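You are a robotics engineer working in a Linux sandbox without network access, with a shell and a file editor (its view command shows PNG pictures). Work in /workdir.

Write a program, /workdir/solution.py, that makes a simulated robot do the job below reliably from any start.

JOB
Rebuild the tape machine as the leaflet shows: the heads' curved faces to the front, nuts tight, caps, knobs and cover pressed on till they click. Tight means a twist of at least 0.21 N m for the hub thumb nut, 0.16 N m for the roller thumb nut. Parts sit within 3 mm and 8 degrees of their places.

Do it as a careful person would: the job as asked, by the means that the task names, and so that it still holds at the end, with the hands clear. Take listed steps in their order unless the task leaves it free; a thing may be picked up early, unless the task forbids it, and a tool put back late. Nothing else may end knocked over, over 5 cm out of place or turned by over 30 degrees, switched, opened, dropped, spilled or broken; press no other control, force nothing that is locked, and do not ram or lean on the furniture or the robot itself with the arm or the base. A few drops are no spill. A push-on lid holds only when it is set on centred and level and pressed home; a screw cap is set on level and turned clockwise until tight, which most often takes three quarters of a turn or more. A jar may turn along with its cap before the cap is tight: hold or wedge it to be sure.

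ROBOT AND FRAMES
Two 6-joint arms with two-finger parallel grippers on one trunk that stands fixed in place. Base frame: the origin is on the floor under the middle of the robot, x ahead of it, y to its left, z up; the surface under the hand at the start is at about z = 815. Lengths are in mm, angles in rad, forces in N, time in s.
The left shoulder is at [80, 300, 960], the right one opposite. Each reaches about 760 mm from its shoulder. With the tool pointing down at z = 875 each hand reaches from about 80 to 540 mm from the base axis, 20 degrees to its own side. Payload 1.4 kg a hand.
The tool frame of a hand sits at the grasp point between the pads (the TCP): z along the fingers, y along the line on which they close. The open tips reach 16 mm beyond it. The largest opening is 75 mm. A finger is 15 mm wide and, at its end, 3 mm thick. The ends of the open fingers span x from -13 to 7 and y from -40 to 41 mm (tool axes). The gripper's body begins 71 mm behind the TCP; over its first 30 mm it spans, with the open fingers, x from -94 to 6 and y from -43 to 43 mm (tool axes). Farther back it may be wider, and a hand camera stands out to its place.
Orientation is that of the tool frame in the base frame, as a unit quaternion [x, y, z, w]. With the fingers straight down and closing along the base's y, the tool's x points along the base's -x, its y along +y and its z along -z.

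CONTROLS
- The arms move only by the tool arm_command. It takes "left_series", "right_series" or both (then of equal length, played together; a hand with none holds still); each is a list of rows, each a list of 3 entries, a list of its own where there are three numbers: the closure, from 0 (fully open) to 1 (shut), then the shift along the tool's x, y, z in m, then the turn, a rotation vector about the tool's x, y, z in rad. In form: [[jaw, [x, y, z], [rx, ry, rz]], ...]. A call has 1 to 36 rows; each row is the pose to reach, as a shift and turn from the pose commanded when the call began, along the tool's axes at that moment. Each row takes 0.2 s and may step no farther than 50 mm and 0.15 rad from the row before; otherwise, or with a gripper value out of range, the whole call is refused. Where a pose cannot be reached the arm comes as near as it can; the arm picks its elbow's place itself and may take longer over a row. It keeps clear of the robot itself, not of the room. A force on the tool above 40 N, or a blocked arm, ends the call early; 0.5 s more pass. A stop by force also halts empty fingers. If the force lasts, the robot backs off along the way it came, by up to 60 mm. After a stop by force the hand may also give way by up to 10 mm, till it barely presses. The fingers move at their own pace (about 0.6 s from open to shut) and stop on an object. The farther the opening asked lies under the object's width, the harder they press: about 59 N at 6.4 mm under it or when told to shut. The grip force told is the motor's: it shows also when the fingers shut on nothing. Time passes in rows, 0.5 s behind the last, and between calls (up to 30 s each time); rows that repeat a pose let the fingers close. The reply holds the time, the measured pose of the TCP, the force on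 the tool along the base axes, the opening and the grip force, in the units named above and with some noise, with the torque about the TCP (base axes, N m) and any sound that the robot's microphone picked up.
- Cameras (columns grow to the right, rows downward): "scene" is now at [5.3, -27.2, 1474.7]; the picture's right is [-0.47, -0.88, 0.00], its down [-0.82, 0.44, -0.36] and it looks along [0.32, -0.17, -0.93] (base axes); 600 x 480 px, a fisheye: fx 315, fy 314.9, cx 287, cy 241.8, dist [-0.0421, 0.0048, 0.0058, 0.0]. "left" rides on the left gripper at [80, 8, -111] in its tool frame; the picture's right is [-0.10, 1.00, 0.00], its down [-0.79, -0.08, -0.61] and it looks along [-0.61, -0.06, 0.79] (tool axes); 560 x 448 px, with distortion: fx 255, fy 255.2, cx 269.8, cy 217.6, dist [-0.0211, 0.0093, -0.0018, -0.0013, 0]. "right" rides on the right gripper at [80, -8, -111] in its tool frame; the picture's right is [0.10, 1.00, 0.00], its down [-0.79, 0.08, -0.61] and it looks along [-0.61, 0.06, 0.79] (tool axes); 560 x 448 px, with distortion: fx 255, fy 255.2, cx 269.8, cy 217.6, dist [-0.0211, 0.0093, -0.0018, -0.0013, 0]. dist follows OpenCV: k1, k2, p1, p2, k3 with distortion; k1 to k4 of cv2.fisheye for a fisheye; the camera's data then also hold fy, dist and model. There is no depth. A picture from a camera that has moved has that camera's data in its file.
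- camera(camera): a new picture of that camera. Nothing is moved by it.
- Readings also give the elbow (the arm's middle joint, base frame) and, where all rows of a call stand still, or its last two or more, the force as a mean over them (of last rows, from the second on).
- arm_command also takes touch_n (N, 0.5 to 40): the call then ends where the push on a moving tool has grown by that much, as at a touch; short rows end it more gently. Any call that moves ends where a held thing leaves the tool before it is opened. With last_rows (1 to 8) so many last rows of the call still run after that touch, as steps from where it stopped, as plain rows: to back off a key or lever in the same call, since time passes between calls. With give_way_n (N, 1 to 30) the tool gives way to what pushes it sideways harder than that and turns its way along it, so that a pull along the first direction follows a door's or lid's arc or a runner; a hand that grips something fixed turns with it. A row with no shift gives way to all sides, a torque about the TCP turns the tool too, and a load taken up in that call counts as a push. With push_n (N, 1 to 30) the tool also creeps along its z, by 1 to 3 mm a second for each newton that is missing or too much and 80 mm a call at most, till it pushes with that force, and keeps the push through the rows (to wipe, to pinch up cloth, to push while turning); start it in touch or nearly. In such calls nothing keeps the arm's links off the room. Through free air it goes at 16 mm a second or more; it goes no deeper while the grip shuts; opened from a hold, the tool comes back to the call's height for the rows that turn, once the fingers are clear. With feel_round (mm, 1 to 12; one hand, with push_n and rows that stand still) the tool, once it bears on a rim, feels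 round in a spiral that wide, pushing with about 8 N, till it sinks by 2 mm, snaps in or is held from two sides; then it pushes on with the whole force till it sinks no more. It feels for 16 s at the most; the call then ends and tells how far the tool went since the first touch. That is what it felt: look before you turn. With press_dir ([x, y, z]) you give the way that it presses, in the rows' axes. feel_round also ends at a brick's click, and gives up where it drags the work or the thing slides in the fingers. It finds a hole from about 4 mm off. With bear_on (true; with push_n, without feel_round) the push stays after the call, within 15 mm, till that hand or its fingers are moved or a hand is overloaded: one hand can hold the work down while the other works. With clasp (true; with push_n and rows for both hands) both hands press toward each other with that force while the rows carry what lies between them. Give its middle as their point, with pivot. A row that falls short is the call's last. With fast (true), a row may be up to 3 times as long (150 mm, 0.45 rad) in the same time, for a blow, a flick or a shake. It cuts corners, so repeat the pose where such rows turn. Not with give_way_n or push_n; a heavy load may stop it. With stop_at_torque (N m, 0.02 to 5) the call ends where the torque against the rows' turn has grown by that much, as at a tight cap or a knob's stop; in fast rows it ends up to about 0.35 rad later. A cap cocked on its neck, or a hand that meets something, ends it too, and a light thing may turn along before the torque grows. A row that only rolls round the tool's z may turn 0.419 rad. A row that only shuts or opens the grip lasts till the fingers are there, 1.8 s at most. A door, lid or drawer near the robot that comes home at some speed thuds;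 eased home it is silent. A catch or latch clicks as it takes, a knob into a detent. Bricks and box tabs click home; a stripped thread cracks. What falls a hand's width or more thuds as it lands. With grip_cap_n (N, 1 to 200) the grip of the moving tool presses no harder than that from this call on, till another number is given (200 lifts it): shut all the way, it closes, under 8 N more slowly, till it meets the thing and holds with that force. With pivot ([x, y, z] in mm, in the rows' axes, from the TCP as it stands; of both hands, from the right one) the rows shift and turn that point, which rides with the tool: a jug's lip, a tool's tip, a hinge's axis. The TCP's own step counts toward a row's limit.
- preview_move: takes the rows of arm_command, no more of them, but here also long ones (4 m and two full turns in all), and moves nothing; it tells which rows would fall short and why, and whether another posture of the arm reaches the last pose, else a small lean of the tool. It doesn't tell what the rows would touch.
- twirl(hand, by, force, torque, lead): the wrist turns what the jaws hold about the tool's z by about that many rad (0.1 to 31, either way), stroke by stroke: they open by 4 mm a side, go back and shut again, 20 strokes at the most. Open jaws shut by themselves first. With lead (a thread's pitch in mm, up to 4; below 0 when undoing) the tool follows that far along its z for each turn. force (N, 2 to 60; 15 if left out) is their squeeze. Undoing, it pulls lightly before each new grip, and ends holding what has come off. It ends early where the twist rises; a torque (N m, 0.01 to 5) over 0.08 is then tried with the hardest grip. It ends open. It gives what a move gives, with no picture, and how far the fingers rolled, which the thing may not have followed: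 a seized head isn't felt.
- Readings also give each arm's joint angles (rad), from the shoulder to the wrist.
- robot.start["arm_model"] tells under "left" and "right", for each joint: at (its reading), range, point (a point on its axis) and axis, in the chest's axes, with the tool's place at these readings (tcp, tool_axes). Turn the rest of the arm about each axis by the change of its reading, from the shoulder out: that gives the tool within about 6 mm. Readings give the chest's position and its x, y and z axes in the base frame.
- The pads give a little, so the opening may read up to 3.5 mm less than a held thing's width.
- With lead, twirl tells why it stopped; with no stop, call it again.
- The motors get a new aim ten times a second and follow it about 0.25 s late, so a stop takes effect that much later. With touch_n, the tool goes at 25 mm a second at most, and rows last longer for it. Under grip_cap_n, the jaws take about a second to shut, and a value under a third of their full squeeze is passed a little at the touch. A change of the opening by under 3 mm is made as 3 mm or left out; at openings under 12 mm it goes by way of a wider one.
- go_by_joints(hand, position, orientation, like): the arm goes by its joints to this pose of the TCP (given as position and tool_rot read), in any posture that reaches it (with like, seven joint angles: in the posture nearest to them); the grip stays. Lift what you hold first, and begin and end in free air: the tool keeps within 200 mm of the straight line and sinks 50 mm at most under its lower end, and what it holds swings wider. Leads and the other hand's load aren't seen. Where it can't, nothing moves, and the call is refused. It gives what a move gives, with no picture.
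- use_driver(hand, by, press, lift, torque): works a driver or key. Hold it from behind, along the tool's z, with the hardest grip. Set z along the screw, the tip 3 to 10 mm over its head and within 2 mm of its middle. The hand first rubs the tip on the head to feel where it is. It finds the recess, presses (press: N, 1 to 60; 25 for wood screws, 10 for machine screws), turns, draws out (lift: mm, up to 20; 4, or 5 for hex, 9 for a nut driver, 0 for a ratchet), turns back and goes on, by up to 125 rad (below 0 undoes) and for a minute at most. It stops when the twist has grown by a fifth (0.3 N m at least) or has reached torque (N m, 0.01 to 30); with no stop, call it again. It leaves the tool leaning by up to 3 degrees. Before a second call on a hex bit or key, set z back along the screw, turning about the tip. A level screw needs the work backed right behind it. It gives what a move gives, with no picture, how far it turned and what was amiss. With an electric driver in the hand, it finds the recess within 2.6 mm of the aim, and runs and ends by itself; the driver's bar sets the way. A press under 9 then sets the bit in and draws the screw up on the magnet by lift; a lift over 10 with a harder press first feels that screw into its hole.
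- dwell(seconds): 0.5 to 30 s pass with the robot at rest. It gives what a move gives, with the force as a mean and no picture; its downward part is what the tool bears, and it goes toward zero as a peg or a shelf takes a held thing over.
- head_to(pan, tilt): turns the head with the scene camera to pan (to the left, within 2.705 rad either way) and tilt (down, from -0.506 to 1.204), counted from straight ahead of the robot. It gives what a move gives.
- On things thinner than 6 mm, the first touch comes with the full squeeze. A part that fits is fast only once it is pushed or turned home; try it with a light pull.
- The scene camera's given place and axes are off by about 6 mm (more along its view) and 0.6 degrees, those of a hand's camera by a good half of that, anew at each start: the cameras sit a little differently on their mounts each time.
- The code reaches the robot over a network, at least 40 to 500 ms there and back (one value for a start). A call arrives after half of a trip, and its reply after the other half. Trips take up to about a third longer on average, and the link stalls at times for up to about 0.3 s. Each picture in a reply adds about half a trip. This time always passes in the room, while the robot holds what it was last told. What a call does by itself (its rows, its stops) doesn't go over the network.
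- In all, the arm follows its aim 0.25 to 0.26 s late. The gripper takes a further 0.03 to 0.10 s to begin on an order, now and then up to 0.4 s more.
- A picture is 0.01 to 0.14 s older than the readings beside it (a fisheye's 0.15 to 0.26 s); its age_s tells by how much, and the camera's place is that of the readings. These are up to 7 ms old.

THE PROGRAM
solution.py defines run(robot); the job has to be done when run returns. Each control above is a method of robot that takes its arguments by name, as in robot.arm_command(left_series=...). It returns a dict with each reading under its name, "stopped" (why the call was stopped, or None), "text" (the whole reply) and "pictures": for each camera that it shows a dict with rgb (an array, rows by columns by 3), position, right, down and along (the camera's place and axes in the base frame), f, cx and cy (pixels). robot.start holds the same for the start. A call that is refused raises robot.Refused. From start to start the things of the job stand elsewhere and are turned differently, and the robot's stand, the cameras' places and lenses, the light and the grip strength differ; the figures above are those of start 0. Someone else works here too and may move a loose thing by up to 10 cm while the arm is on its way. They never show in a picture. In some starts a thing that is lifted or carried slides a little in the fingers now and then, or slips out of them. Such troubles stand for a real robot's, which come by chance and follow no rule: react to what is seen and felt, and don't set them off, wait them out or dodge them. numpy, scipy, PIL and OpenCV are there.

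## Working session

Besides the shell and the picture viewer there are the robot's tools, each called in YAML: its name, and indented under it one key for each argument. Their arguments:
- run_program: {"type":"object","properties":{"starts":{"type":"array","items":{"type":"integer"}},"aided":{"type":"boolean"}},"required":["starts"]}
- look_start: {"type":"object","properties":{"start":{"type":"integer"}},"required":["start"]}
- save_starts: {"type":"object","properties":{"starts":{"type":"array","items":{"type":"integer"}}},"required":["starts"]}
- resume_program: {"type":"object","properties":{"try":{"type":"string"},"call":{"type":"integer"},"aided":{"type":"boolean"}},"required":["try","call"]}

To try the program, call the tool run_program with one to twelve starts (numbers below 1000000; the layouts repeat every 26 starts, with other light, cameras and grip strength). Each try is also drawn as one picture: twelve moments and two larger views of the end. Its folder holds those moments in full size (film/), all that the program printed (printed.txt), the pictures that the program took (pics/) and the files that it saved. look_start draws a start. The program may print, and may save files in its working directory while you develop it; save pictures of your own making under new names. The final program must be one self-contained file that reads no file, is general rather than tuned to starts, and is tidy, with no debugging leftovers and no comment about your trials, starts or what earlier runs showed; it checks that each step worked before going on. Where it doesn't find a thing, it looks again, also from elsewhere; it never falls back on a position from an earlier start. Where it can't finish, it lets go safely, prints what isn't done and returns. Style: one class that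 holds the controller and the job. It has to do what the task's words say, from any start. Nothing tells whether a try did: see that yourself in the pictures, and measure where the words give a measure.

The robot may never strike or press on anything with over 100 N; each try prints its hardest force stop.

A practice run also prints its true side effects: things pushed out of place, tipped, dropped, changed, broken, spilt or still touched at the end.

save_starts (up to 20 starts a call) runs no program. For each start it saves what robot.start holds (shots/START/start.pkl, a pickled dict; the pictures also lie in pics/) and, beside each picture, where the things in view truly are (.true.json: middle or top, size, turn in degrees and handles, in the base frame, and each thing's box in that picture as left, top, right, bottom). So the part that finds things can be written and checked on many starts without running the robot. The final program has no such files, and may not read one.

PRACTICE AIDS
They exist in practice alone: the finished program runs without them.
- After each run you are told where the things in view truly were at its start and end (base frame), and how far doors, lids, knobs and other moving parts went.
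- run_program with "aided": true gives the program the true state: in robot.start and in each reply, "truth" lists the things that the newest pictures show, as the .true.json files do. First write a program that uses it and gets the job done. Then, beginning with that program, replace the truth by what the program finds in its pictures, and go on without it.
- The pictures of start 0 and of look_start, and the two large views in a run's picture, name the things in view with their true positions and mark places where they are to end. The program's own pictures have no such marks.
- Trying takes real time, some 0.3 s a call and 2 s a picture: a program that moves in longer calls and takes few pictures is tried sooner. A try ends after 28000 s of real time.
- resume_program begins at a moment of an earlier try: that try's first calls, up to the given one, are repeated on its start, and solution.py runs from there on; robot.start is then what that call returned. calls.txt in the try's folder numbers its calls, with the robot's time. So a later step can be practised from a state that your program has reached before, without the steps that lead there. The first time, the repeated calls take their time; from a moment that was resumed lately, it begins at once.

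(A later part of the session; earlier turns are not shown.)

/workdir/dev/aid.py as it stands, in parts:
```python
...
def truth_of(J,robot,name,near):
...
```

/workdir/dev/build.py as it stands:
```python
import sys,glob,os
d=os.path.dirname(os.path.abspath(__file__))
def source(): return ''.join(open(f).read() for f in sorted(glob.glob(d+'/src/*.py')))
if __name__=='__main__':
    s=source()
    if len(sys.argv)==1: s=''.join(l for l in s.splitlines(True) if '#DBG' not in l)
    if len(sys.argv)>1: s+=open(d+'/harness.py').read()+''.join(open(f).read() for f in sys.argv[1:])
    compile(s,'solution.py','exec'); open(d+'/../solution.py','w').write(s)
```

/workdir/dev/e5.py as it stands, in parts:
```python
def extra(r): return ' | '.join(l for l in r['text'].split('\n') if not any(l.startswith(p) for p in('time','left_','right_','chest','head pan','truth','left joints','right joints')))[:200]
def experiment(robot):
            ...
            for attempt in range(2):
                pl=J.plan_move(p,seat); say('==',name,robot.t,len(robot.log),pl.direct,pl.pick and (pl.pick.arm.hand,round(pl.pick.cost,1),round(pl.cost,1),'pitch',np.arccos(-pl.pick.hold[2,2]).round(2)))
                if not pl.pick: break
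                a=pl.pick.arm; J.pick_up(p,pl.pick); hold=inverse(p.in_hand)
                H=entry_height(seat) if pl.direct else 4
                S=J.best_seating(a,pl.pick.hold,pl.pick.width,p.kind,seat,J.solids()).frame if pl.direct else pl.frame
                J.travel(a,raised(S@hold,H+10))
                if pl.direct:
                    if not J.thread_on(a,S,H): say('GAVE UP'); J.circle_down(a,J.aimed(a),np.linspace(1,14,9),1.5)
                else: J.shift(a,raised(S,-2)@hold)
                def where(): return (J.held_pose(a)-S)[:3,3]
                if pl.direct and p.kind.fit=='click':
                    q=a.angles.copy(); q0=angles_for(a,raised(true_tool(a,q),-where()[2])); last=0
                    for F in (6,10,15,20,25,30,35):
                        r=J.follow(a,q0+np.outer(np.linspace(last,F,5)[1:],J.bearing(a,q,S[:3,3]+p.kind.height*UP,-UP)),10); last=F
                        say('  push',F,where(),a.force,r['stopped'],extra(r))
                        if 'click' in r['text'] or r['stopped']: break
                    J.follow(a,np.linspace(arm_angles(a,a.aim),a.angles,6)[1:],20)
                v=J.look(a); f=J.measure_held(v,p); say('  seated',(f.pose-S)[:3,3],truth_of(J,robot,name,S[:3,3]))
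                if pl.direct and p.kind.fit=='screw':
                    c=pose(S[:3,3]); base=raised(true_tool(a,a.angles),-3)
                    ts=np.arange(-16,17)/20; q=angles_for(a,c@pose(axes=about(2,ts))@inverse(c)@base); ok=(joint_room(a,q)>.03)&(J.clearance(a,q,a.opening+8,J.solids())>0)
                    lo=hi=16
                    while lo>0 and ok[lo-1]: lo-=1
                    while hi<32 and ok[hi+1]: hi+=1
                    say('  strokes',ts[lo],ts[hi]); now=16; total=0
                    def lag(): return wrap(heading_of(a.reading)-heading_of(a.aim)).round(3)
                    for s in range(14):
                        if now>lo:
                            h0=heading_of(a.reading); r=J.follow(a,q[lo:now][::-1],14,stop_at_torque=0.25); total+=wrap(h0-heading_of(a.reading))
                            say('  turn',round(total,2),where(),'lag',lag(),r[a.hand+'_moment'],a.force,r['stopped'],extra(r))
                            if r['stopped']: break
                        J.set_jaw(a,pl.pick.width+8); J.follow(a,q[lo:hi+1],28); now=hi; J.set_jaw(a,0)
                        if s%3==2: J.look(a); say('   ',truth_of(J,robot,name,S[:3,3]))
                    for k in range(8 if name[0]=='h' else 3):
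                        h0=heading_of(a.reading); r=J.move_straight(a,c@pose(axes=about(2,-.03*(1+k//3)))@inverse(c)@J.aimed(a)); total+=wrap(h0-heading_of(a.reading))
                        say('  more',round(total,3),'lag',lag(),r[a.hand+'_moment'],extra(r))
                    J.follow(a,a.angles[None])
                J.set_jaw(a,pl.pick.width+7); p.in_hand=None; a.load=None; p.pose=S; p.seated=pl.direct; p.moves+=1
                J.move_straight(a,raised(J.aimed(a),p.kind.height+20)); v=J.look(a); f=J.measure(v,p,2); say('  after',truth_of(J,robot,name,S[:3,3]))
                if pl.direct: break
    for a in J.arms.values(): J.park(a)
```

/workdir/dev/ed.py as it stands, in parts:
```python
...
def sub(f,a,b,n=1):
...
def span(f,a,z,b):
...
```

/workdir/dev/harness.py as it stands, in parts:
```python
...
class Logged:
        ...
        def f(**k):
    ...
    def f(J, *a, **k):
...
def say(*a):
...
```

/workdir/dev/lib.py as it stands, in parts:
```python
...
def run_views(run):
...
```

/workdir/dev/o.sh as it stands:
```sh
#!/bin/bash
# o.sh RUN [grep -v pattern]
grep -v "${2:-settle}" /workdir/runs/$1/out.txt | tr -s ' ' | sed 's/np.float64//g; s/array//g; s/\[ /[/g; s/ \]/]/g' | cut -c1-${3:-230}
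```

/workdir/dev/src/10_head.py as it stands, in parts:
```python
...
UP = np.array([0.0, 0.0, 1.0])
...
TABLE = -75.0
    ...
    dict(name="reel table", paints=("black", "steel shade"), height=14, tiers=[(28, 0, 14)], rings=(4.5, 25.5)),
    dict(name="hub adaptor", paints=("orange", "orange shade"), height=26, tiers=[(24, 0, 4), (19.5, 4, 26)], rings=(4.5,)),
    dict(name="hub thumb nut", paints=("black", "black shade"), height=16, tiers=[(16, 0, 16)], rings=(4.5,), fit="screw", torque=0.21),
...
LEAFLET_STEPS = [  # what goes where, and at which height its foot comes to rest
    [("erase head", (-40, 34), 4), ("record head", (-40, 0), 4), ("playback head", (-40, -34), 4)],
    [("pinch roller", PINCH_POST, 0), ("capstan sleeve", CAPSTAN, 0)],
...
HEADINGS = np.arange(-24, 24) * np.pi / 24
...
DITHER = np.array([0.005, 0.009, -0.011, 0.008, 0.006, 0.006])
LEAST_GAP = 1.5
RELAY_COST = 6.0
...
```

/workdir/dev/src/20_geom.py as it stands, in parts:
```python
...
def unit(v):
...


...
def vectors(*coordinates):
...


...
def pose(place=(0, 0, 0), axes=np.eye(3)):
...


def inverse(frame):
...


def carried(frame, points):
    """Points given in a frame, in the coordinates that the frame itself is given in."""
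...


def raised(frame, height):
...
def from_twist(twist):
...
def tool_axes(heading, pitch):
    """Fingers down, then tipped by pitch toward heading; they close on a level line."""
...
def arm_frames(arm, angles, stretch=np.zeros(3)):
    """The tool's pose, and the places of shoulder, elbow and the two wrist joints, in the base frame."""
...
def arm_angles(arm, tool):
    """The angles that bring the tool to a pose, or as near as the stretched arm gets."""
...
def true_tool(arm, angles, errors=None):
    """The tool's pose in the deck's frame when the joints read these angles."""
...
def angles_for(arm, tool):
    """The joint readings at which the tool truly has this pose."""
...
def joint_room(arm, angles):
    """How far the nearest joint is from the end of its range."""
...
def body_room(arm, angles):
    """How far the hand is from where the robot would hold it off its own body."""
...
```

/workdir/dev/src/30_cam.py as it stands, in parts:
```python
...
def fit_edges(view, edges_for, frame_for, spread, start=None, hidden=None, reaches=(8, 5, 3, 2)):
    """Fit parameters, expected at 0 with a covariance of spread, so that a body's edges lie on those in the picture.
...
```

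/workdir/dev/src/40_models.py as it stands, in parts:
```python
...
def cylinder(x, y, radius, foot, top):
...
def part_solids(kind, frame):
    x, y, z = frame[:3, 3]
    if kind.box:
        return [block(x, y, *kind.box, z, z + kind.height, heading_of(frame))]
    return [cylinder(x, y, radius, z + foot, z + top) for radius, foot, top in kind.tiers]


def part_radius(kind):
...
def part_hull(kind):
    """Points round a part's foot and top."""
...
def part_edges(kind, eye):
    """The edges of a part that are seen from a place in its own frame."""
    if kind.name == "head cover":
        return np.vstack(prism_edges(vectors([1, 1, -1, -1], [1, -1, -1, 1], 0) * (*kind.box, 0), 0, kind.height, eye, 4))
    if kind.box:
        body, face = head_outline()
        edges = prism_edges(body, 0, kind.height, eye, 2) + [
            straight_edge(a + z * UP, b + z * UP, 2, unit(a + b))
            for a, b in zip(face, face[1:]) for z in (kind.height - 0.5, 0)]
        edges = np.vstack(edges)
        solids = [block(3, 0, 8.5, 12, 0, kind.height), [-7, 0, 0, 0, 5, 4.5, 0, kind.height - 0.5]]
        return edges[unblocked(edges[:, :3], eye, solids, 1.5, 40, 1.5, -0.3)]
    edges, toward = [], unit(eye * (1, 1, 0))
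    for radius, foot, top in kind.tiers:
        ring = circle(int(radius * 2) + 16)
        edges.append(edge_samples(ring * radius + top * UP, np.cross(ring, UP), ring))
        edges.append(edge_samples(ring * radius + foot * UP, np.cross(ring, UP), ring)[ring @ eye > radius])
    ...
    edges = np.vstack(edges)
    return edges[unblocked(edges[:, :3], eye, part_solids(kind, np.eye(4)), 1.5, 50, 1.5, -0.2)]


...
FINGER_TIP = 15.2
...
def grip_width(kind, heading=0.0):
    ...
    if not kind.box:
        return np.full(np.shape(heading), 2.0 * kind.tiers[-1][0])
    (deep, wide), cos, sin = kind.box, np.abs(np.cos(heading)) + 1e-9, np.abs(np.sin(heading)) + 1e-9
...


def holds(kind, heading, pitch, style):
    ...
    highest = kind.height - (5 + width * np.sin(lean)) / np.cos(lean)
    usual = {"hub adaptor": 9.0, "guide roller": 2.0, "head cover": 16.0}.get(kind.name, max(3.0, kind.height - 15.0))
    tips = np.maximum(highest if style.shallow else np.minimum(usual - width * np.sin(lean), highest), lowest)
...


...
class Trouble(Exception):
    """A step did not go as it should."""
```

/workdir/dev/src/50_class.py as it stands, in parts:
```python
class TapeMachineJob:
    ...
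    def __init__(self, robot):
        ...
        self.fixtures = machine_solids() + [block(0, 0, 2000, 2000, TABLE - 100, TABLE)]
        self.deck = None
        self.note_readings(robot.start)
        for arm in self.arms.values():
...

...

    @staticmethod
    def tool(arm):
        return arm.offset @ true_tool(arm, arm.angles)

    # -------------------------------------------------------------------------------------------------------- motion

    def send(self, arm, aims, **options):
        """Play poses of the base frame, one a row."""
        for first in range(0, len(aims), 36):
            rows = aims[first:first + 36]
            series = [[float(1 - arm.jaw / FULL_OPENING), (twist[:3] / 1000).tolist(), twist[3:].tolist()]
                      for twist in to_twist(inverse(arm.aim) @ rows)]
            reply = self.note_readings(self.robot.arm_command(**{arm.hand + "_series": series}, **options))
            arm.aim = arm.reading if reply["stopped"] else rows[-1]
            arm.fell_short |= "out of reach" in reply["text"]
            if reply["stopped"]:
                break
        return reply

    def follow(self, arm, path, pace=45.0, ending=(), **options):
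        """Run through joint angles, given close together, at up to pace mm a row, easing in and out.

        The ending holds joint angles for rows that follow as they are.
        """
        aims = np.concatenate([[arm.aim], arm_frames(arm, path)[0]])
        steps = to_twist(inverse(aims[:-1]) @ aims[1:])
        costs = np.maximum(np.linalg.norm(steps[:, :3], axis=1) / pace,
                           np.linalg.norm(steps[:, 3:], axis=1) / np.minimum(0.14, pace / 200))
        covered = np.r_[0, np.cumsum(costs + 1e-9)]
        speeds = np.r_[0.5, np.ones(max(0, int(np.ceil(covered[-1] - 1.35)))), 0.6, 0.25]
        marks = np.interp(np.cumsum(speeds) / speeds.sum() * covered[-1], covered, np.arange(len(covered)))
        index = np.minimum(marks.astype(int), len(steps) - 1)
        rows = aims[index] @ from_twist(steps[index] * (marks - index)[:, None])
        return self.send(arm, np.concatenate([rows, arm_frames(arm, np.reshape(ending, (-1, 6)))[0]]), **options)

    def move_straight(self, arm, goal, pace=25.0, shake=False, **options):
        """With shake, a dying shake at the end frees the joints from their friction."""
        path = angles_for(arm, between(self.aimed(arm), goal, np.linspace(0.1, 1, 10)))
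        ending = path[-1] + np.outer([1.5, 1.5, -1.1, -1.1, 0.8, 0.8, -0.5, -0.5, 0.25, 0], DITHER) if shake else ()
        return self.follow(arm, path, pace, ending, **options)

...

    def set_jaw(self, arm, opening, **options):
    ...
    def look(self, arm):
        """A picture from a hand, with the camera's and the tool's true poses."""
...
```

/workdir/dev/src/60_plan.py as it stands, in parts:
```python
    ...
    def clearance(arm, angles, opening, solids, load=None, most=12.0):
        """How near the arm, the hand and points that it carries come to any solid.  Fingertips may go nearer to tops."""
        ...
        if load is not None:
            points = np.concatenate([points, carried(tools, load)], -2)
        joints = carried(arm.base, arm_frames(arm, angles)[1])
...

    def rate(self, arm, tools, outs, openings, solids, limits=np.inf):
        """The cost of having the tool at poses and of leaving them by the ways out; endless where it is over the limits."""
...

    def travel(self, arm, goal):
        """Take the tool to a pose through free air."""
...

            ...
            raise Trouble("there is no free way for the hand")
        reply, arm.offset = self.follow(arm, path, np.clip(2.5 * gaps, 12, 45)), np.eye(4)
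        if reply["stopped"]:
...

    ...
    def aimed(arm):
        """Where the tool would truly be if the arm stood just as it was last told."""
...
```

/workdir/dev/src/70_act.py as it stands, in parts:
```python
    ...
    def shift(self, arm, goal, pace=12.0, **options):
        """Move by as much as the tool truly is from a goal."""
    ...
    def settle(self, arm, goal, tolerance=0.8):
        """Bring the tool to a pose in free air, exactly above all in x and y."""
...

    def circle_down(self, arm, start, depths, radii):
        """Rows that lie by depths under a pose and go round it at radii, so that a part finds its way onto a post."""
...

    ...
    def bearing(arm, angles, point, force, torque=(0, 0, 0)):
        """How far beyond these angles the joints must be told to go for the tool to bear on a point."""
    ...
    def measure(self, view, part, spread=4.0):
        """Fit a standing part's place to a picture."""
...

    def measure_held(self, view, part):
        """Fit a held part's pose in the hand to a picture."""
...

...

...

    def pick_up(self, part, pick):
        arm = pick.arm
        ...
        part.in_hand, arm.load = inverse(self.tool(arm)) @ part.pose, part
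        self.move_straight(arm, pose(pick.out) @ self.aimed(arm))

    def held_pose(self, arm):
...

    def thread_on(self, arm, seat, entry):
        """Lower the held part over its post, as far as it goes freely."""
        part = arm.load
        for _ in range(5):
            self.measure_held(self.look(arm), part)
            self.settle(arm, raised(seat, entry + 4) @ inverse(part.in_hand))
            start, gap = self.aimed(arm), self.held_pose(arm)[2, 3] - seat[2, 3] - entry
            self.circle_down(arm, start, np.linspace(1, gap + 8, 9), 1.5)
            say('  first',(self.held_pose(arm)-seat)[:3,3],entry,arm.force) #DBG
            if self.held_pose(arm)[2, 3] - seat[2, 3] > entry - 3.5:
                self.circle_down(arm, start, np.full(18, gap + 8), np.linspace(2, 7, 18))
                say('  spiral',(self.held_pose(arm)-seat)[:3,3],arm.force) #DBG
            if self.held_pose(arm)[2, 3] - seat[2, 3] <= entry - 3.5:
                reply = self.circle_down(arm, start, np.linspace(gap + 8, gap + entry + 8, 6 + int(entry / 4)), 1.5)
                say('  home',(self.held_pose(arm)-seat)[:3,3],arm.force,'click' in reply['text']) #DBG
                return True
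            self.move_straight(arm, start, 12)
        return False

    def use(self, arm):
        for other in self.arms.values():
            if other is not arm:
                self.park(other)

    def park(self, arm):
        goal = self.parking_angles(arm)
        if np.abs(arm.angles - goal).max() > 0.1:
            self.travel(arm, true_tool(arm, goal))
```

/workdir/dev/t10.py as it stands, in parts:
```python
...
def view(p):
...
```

View /tmp/a.png

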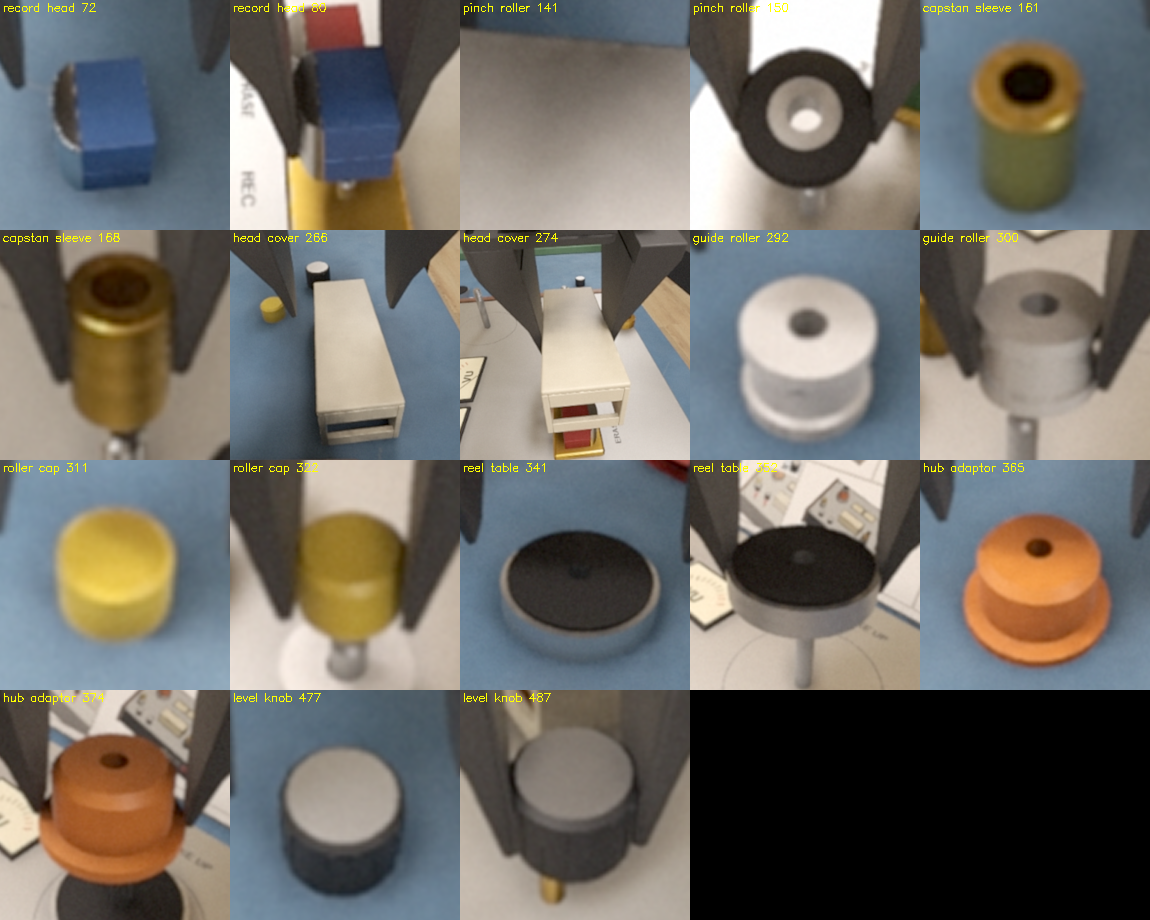

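```bash
cd /workdir/dev
python3 - <<'E'
from ed import *
sub('src/10_head.py','[("erase head", (-40, 34), 4), ("record head", (-40, 0), 4), ("playback head", (-40, -34), 4)]','[("erase head", (-41.5, 34), 4), ("record head", (-41.5, 0), 4), ("playback head", (-41.5, -34), 4)]')
sub('src/10_head.py','tiers=[(24, 0, 4), (19.5, 4, 26)]','tiers=[(24, 0, 3), (19.5, 3, 22), (17.5, 22, 26)]')
sub('src/10_head.py','LEAST_GAP =','''CLIMB_STEPS = np.array([(7 * np.cos(slope) * np.cos(way), 7 * np.cos(slope) * np.sin(way), 7 * np.sin(slope), *turn)
                        for turn in [(0, 0, 0), *np.eye(3) * 0.04, *np.eye(3) * -0.04]
                        for slope, count in ((np.pi / 2, 1), (0.9, 8), (0.05, 8)) for way in np.arange(count) * np.pi / 4])
LEAST_GAP =''')
sub('src/40_models.py','    return [cylinder(x, y, radius, z + foot, z + top) for radius, foot, top in kind.tiers]','    return [cylinder(x, y, part_radius(kind), z, z + kind.height)]')
sub('src/40_models.py','part_solids(kind, np.eye(4)), 1.5, 50','[cylinder(0, 0, *tier) for tier in kind.tiers], 1.5, 50')
sub('src/40_models.py','2.0 * kind.tiers[-1][0])','2.0 * part_radius(kind))')
sub('src/40_models.py','{"hub adaptor": 9.0, "guide roller": 2.0, "head cover": 16.0}.get(kind.name, max(3.0, kind.height - 15.0))','max(3.0, kind.height - 18.0)')
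sub('src/60_plan.py','points = np.concatenate([points, carried(tools, load)], -2)','points = np.concatenate([points, carried(tools, load) + 3 * UP], -2)')
span('src/60_plan.py','    def travel(','        reply, arm.offset =','''    @staticmethod
    def climb(arm, path, height, gaps_at):
        """Lengthen a path of joint angles till the tool is at a height, each step as clear of things as can be."""
        for _ in range(50):
            tool = true_tool(arm, path[-1])
            if tool[2, 3] >= height:
                break
            trials = angles_for(arm, pose(CLIMB_STEPS[:, :3]) @ tool @ from_twist(CLIMB_STEPS * (0, 0, 0, 1, 1, 1)))
            scores = (CLIMB_STEPS[:, 2] - 25 * np.abs(CLIMB_STEPS[:, 3:]).sum(1)
                      - 100 * np.maximum(0.1 - joint_room(arm, trials), 0))
            if np.argmax(scores) or gaps_at(trials[:1])[0] < 10:
                scores += 2 * np.minimum(gaps_at(trials), 10)
            path.append(trials[np.argmax(scores)])

    def travel(self, arm, goal):
        """Take the tool to a pose through free air."""
        solids, opening = self.solids(), max(arm.jaw, arm.opening)
        load = arm.load and carried(arm.load.in_hand, part_hull(arm.load.kind))

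        def gaps_at(angles):
            return self.clearance(arm, np.asarray(angles), opening, solids, load, 22)

        up, down, best = [arm_angles(arm, arm.aim)], [angles_for(arm, goal)], (-np.inf, None)
        for height in (TABLE, 50, 80, 105, 130, 160, 200, 250):
            for way in (up, down):
                self.climb(arm, way, height, gaps_at)
            crossing = np.linspace(up[-1], down[-1], 40)
            places, gaps = true_tool(arm, crossing)[:, :3, 3], gaps_at(crossing)
            wanted = np.min([np.minimum(gaps[end] - 1 + 0.2 * np.linalg.norm((places - places[end])[:, :2], axis=1), 20)
                             for end in (0, -1)], 0)
            score = min((gaps - wanted).min(), 0) + 100 * min(gaps.min() - min(gaps[0], gaps[-1], 3), 0)
            if score > best[0]:
                best = (score, np.vstack([up, crossing, down[::-1]]))
            if score == 0:
                break
        path = best[1]
        gaps = gaps_at(path)
        if gaps.min() < min(gaps[0], gaps[-1], 1.5) - 1.5:
            raise Trouble("there is no free way for the hand")
''')
sub('src/60_plan.py','self.follow(arm, path, np.clip(2.5 * gaps, 12, 45))','self.follow(arm, path, np.clip(2.2 * gaps, 10, 45))')
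span('src/70_act.py','    def circle_down','    @staticmethod\n    def bearing','''    def wiggle(self, arm, tools, pushes, radii):
        """Go through poses with joint offsets added, circling round them so that a part finds its way over a post."""
        turns = np.arange(len(pushes)) * np.pi / 3
        circling = pose(vectors(radii * np.cos(turns), radii * np.sin(turns), 0))
        return self.send(arm, arm_frames(arm, angles_for(arm, circling @ tools) + pushes)[0])

''')
span('src/70_act.py','    def measure_held','    def pick_up','''    def measure_held(self, view, part, foot=None, centre=None):
        """Fit a held part's pose in the hand to a picture.  Touch may tell its foot's height, a post its centre."""
        kind, frame = part.kind, view.tool @ part.in_hand
        if foot is not None:
            frame = raised(frame, foot - frame[2, 3])
        if centre is not None:
            frame = pose(np.r_[centre, frame[2, 3]], frame[:3, :3])
        ahead = unit(np.cross(view.tool[:3, 1], frame[:3, 2]))
        middle = pose(frame[:3, 3] + frame[:3, 2] * kind.height / 2, np.c_[ahead, np.cross(frame[:3, 2], ahead), frame[:3, 2]])

        def frame_for(values):
            return middle @ from_twist(values) @ inverse(middle) @ frame

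        spreads = np.array([0.8 if centre is not None else 1.0 if foot is None else 3.0, 1.0, 5.0 if foot is None else 0.4,
                            0.015, 0.05, 0.03 if kind.box else 1e-3])
        fits = [fit_edges(view, lambda eye: part_edges(kind, eye), frame_for, np.diag(spreads ** 2), start, 0 * view.hidden,
                          (7, 5, 3, 2, 2)) for start in np.outer((0, -1, 1, -2), (0, 0, 5, 0, 0, 0) if foot is None else (3, 0, 0, 0, 0, 0))]
        fit = max(fits, key=lambda fit: fit.hits - ((fit.values / spreads) ** 2).sum() / 2)
        fit.pose = frame_for(fit.values)
        say('  held',view.call,view.fit and (view.fit.hits,view.fit.seen),fit.values,fit.hits,fit.seen,'touch'*(foot is not None)) #DBG
        if fit.share > 0.4:
            part.in_hand = inverse(view.tool) @ fit.pose
        return fit

''')
sub('src/70_act.py',"        self.move_straight(arm, pose(pick.out) @ self.aimed(arm))\n","")
span('src/70_act.py','    def thread_on','    def use','''    def thread_on(self, arm, seat, entry):
        """Lower the held part over its post, as far as it goes freely."""
        part = arm.load

        def height():
            return self.held_pose(arm)[2, 3] - seat[2, 3]

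        self.measure_held(self.look(arm), part)
        for attempt in range(5):
            self.settle(arm, raised(seat, entry + 4) @ inverse(part.in_hand))
            start, drop = self.aimed(arm), height() - entry
            push = self.bearing(arm, arm.angles, self.held_pose(arm)[:3, 3], -UP)
            radii = np.r_[0, 0, np.linspace(0.5, 2 + 0.5 * attempt, 11), 1, 0]
            self.wiggle(arm, raised(start, -drop * np.minimum(np.arange(1, 16) / 3, 1)),
                        np.outer(np.clip(np.arange(-2, 13) * 0.5, 0, 3.5), push), radii)
            say('  first',(self.held_pose(arm)-seat)[:3,3],entry,arm.force) #DBG
            if height() < entry - 4.5:
                count = 4 + int(entry / 5)
                self.wiggle(arm, raised(start, -drop - np.linspace(0, entry, count + 1)[1:]), np.outer([3.5] * count, push),
                            np.r_[[1.5] * (count - 1), 0])
                say('  home',(self.held_pose(arm)-seat)[:3,3],arm.force) #DBG
                return True
            self.measure_held(self.look(arm), part, foot=seat[2, 3] + entry - 0.5)
            say('  at',(self.held_pose(arm)-seat)[:3,3],truth_of(self,self.robot,part.kind.name,seat[:3,3])) #DBG
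            self.move_straight(arm, start, 12)
        return False

    def let_go(self, arm, frame, opening):
        """Take the load off the arm, open the fingers and draw them away upward."""
        part = arm.load
        self.follow(arm, angles_for(arm, raised(true_tool(arm, arm.angles), -1.0))[None], 15)
        self.set_jaw(arm, opening)
        part.in_hand, part.pose, arm.load = None, frame, None
        self.move_straight(arm, raised(self.aimed(arm), part.kind.height + 5), 15)

    def press_home(self, part, seat):
        """Press on a part's top with the shut fingers till it clicks."""
        top, solids = seat[:3, 3] + part.kind.height * UP, self.solids(without=part)
        heading, pitch = (a.ravel() for a in np.meshgrid(HEADINGS, np.arange(-3, 8) / 10))
        corners = vectors(np.interp(pitch, (-0.1, 0.1), (-5, 5.5)), 0, FINGER_TIP)
        tools = pose(top, tool_axes(heading, pitch)) @ pose(-corners)
        options = []
        for arm in self.arms.values():
            costs = self.rate(arm, tools, np.tile(15 * UP, (len(tools), 1)), 0, solids) + 2 * (arm is not self.working)
            for i in np.argsort(costs)[:60]:
                angles = angles_for(arm, tools[i])
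                push = self.bearing(arm, angles, top, -UP)
                room = min(joint_room(arm, angles + 38 * push) * 100, body_room(arm, angles + 38 * push))
                options.append((costs[i] + max(3 - room, 0), arm, tools[i]))
        cost, arm, tool = min(options, key=lambda option: option[0])
        self.use(arm)
        arm.jaw = 0
        self.travel(arm, raised(tool, 14))
        self.look(arm)
        self.settle(arm, raised(tool, 10))
        above = self.aimed(arm)
        self.shift(arm, tool)
        angles, last = arm_angles(arm, arm.aim), 0
        push = self.bearing(arm, angles, top, -UP)
        for force in (8, 14, 20, 25, 30, 34, 38):
            reply, last = self.follow(arm, angles + np.outer(np.linspace(last, force, 5)[1:], push), 10), force
            say('  push',force,(self.tool(arm)-tool)[:3,3],arm.force,reply['stopped'],extra(reply)) #DBG
            if "heard" in reply["text"] or reply["stopped"]:
                break
        if not reply["stopped"]:
            self.follow(arm, angles + np.outer(np.linspace(last, 0, 8)[1:], push), 25)
        self.move_straight(arm, above, 15)
        return "heard" in reply["text"]

''')
sub('src/70_act.py',"    def use(self, arm):\n","    def use(self, arm):\n        self.working = arm\n")
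sub('src/50_class.py',"        self.deck = None\n","        self.deck = self.working = None\n")
span('e5.py',"                def where():","                if pl.direct and p.kind.fit=='screw':",'''                def where(): return (J.held_pose(a)-S)[:3,3]
                v=J.look(a); f=J.measure_held(v,p,centre=S[:2,3] if pl.direct else None); say('  seated',(f.pose-S)[:3,3],truth_of(J,robot,name,S[:3,3]))
''')
span('e5.py',"                J.set_jaw(a,pl.pick.width+7)","                if pl.direct: break",'''                J.let_go(a,S,pl.pick.width+8); p.seated=pl.direct; p.moves+=1
                v=J.look(a); f=J.measure(v,p,2); p.pose=S; say('  after',truth_of(J,robot,name,S[:3,3]))
                if pl.direct and p.kind.fit=='click': J.press_home(p,S); J.look(J.working); say('  pressed',truth_of(J,robot,name,S[:3,3]))
''')
sub('e5.py',"say('GAVE UP'); J.circle_down(a,J.aimed(a),np.linspace(1,14,9),1.5)","say('GAVE UP'); J.move_straight(a,raised(J.aimed(a),-10))")
sub('e5.py',"for s in range(14):","for s in range(9):")
E
python3 build.py aid.py e5.py && echo ok
```

```text
ok
```

```bash
cd /workdir; ls; wc -l dev/src/*.py dev/*.py | tail -60
```

```text
dev
pics
runs
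shots
solution.py
start0
    81 dev/src/10_head.py
   149 dev/src/20_geom.py
   168 dev/src/30_cam.py
   193 dev/src/40_models.py
    37 dev/src/45_find.py
   224 dev/src/50_class.py
   171 dev/src/60_plan.py
   175 dev/src/70_act.py
    24 dev/aid.py
     8 dev/build.py
    32 dev/cam.py
    22 dev/e1.py
    21 dev/e2.py
    49 dev/e3.py
    22 dev/e4.py
    45 dev/e5.py
    27 dev/e6.py
     5 dev/ed.py
    39 dev/harness.py
    38 dev/kin.py
    56 dev/lib.py
    15 dev/mont.py
     7 dev/show.py
    32 dev/simplan.py
    11 dev/t1.py
    20 dev/t10.py
    26 dev/t11.py
    11 dev/t12.py
    10 dev/t13.py
    26 dev/t14.py
     8 dev/t15.py
    46 dev/t16.py
    19 dev/t17.py
     8 dev/t18.py
    29 dev/t19.py
    11 dev/t2.py
    19 dev/t20.py
    25 dev/t21.py
    14 dev/t22.py
    27 dev/t23.py
     9 dev/t24.py
    19 dev/t25.py
    17 dev/t26.py
    29 dev/t27.py
    14 dev/t28.py
    12 dev/t3.py
    20 dev/t4.py
    28 dev/t5.py
    36 dev/t6.py
    31 dev/t7.py
    11 dev/t8.py
    14 dev/t9.py
    86 dev/track.py
    22 dev/truth.py
    29 dev/views.py
  2327 total
```

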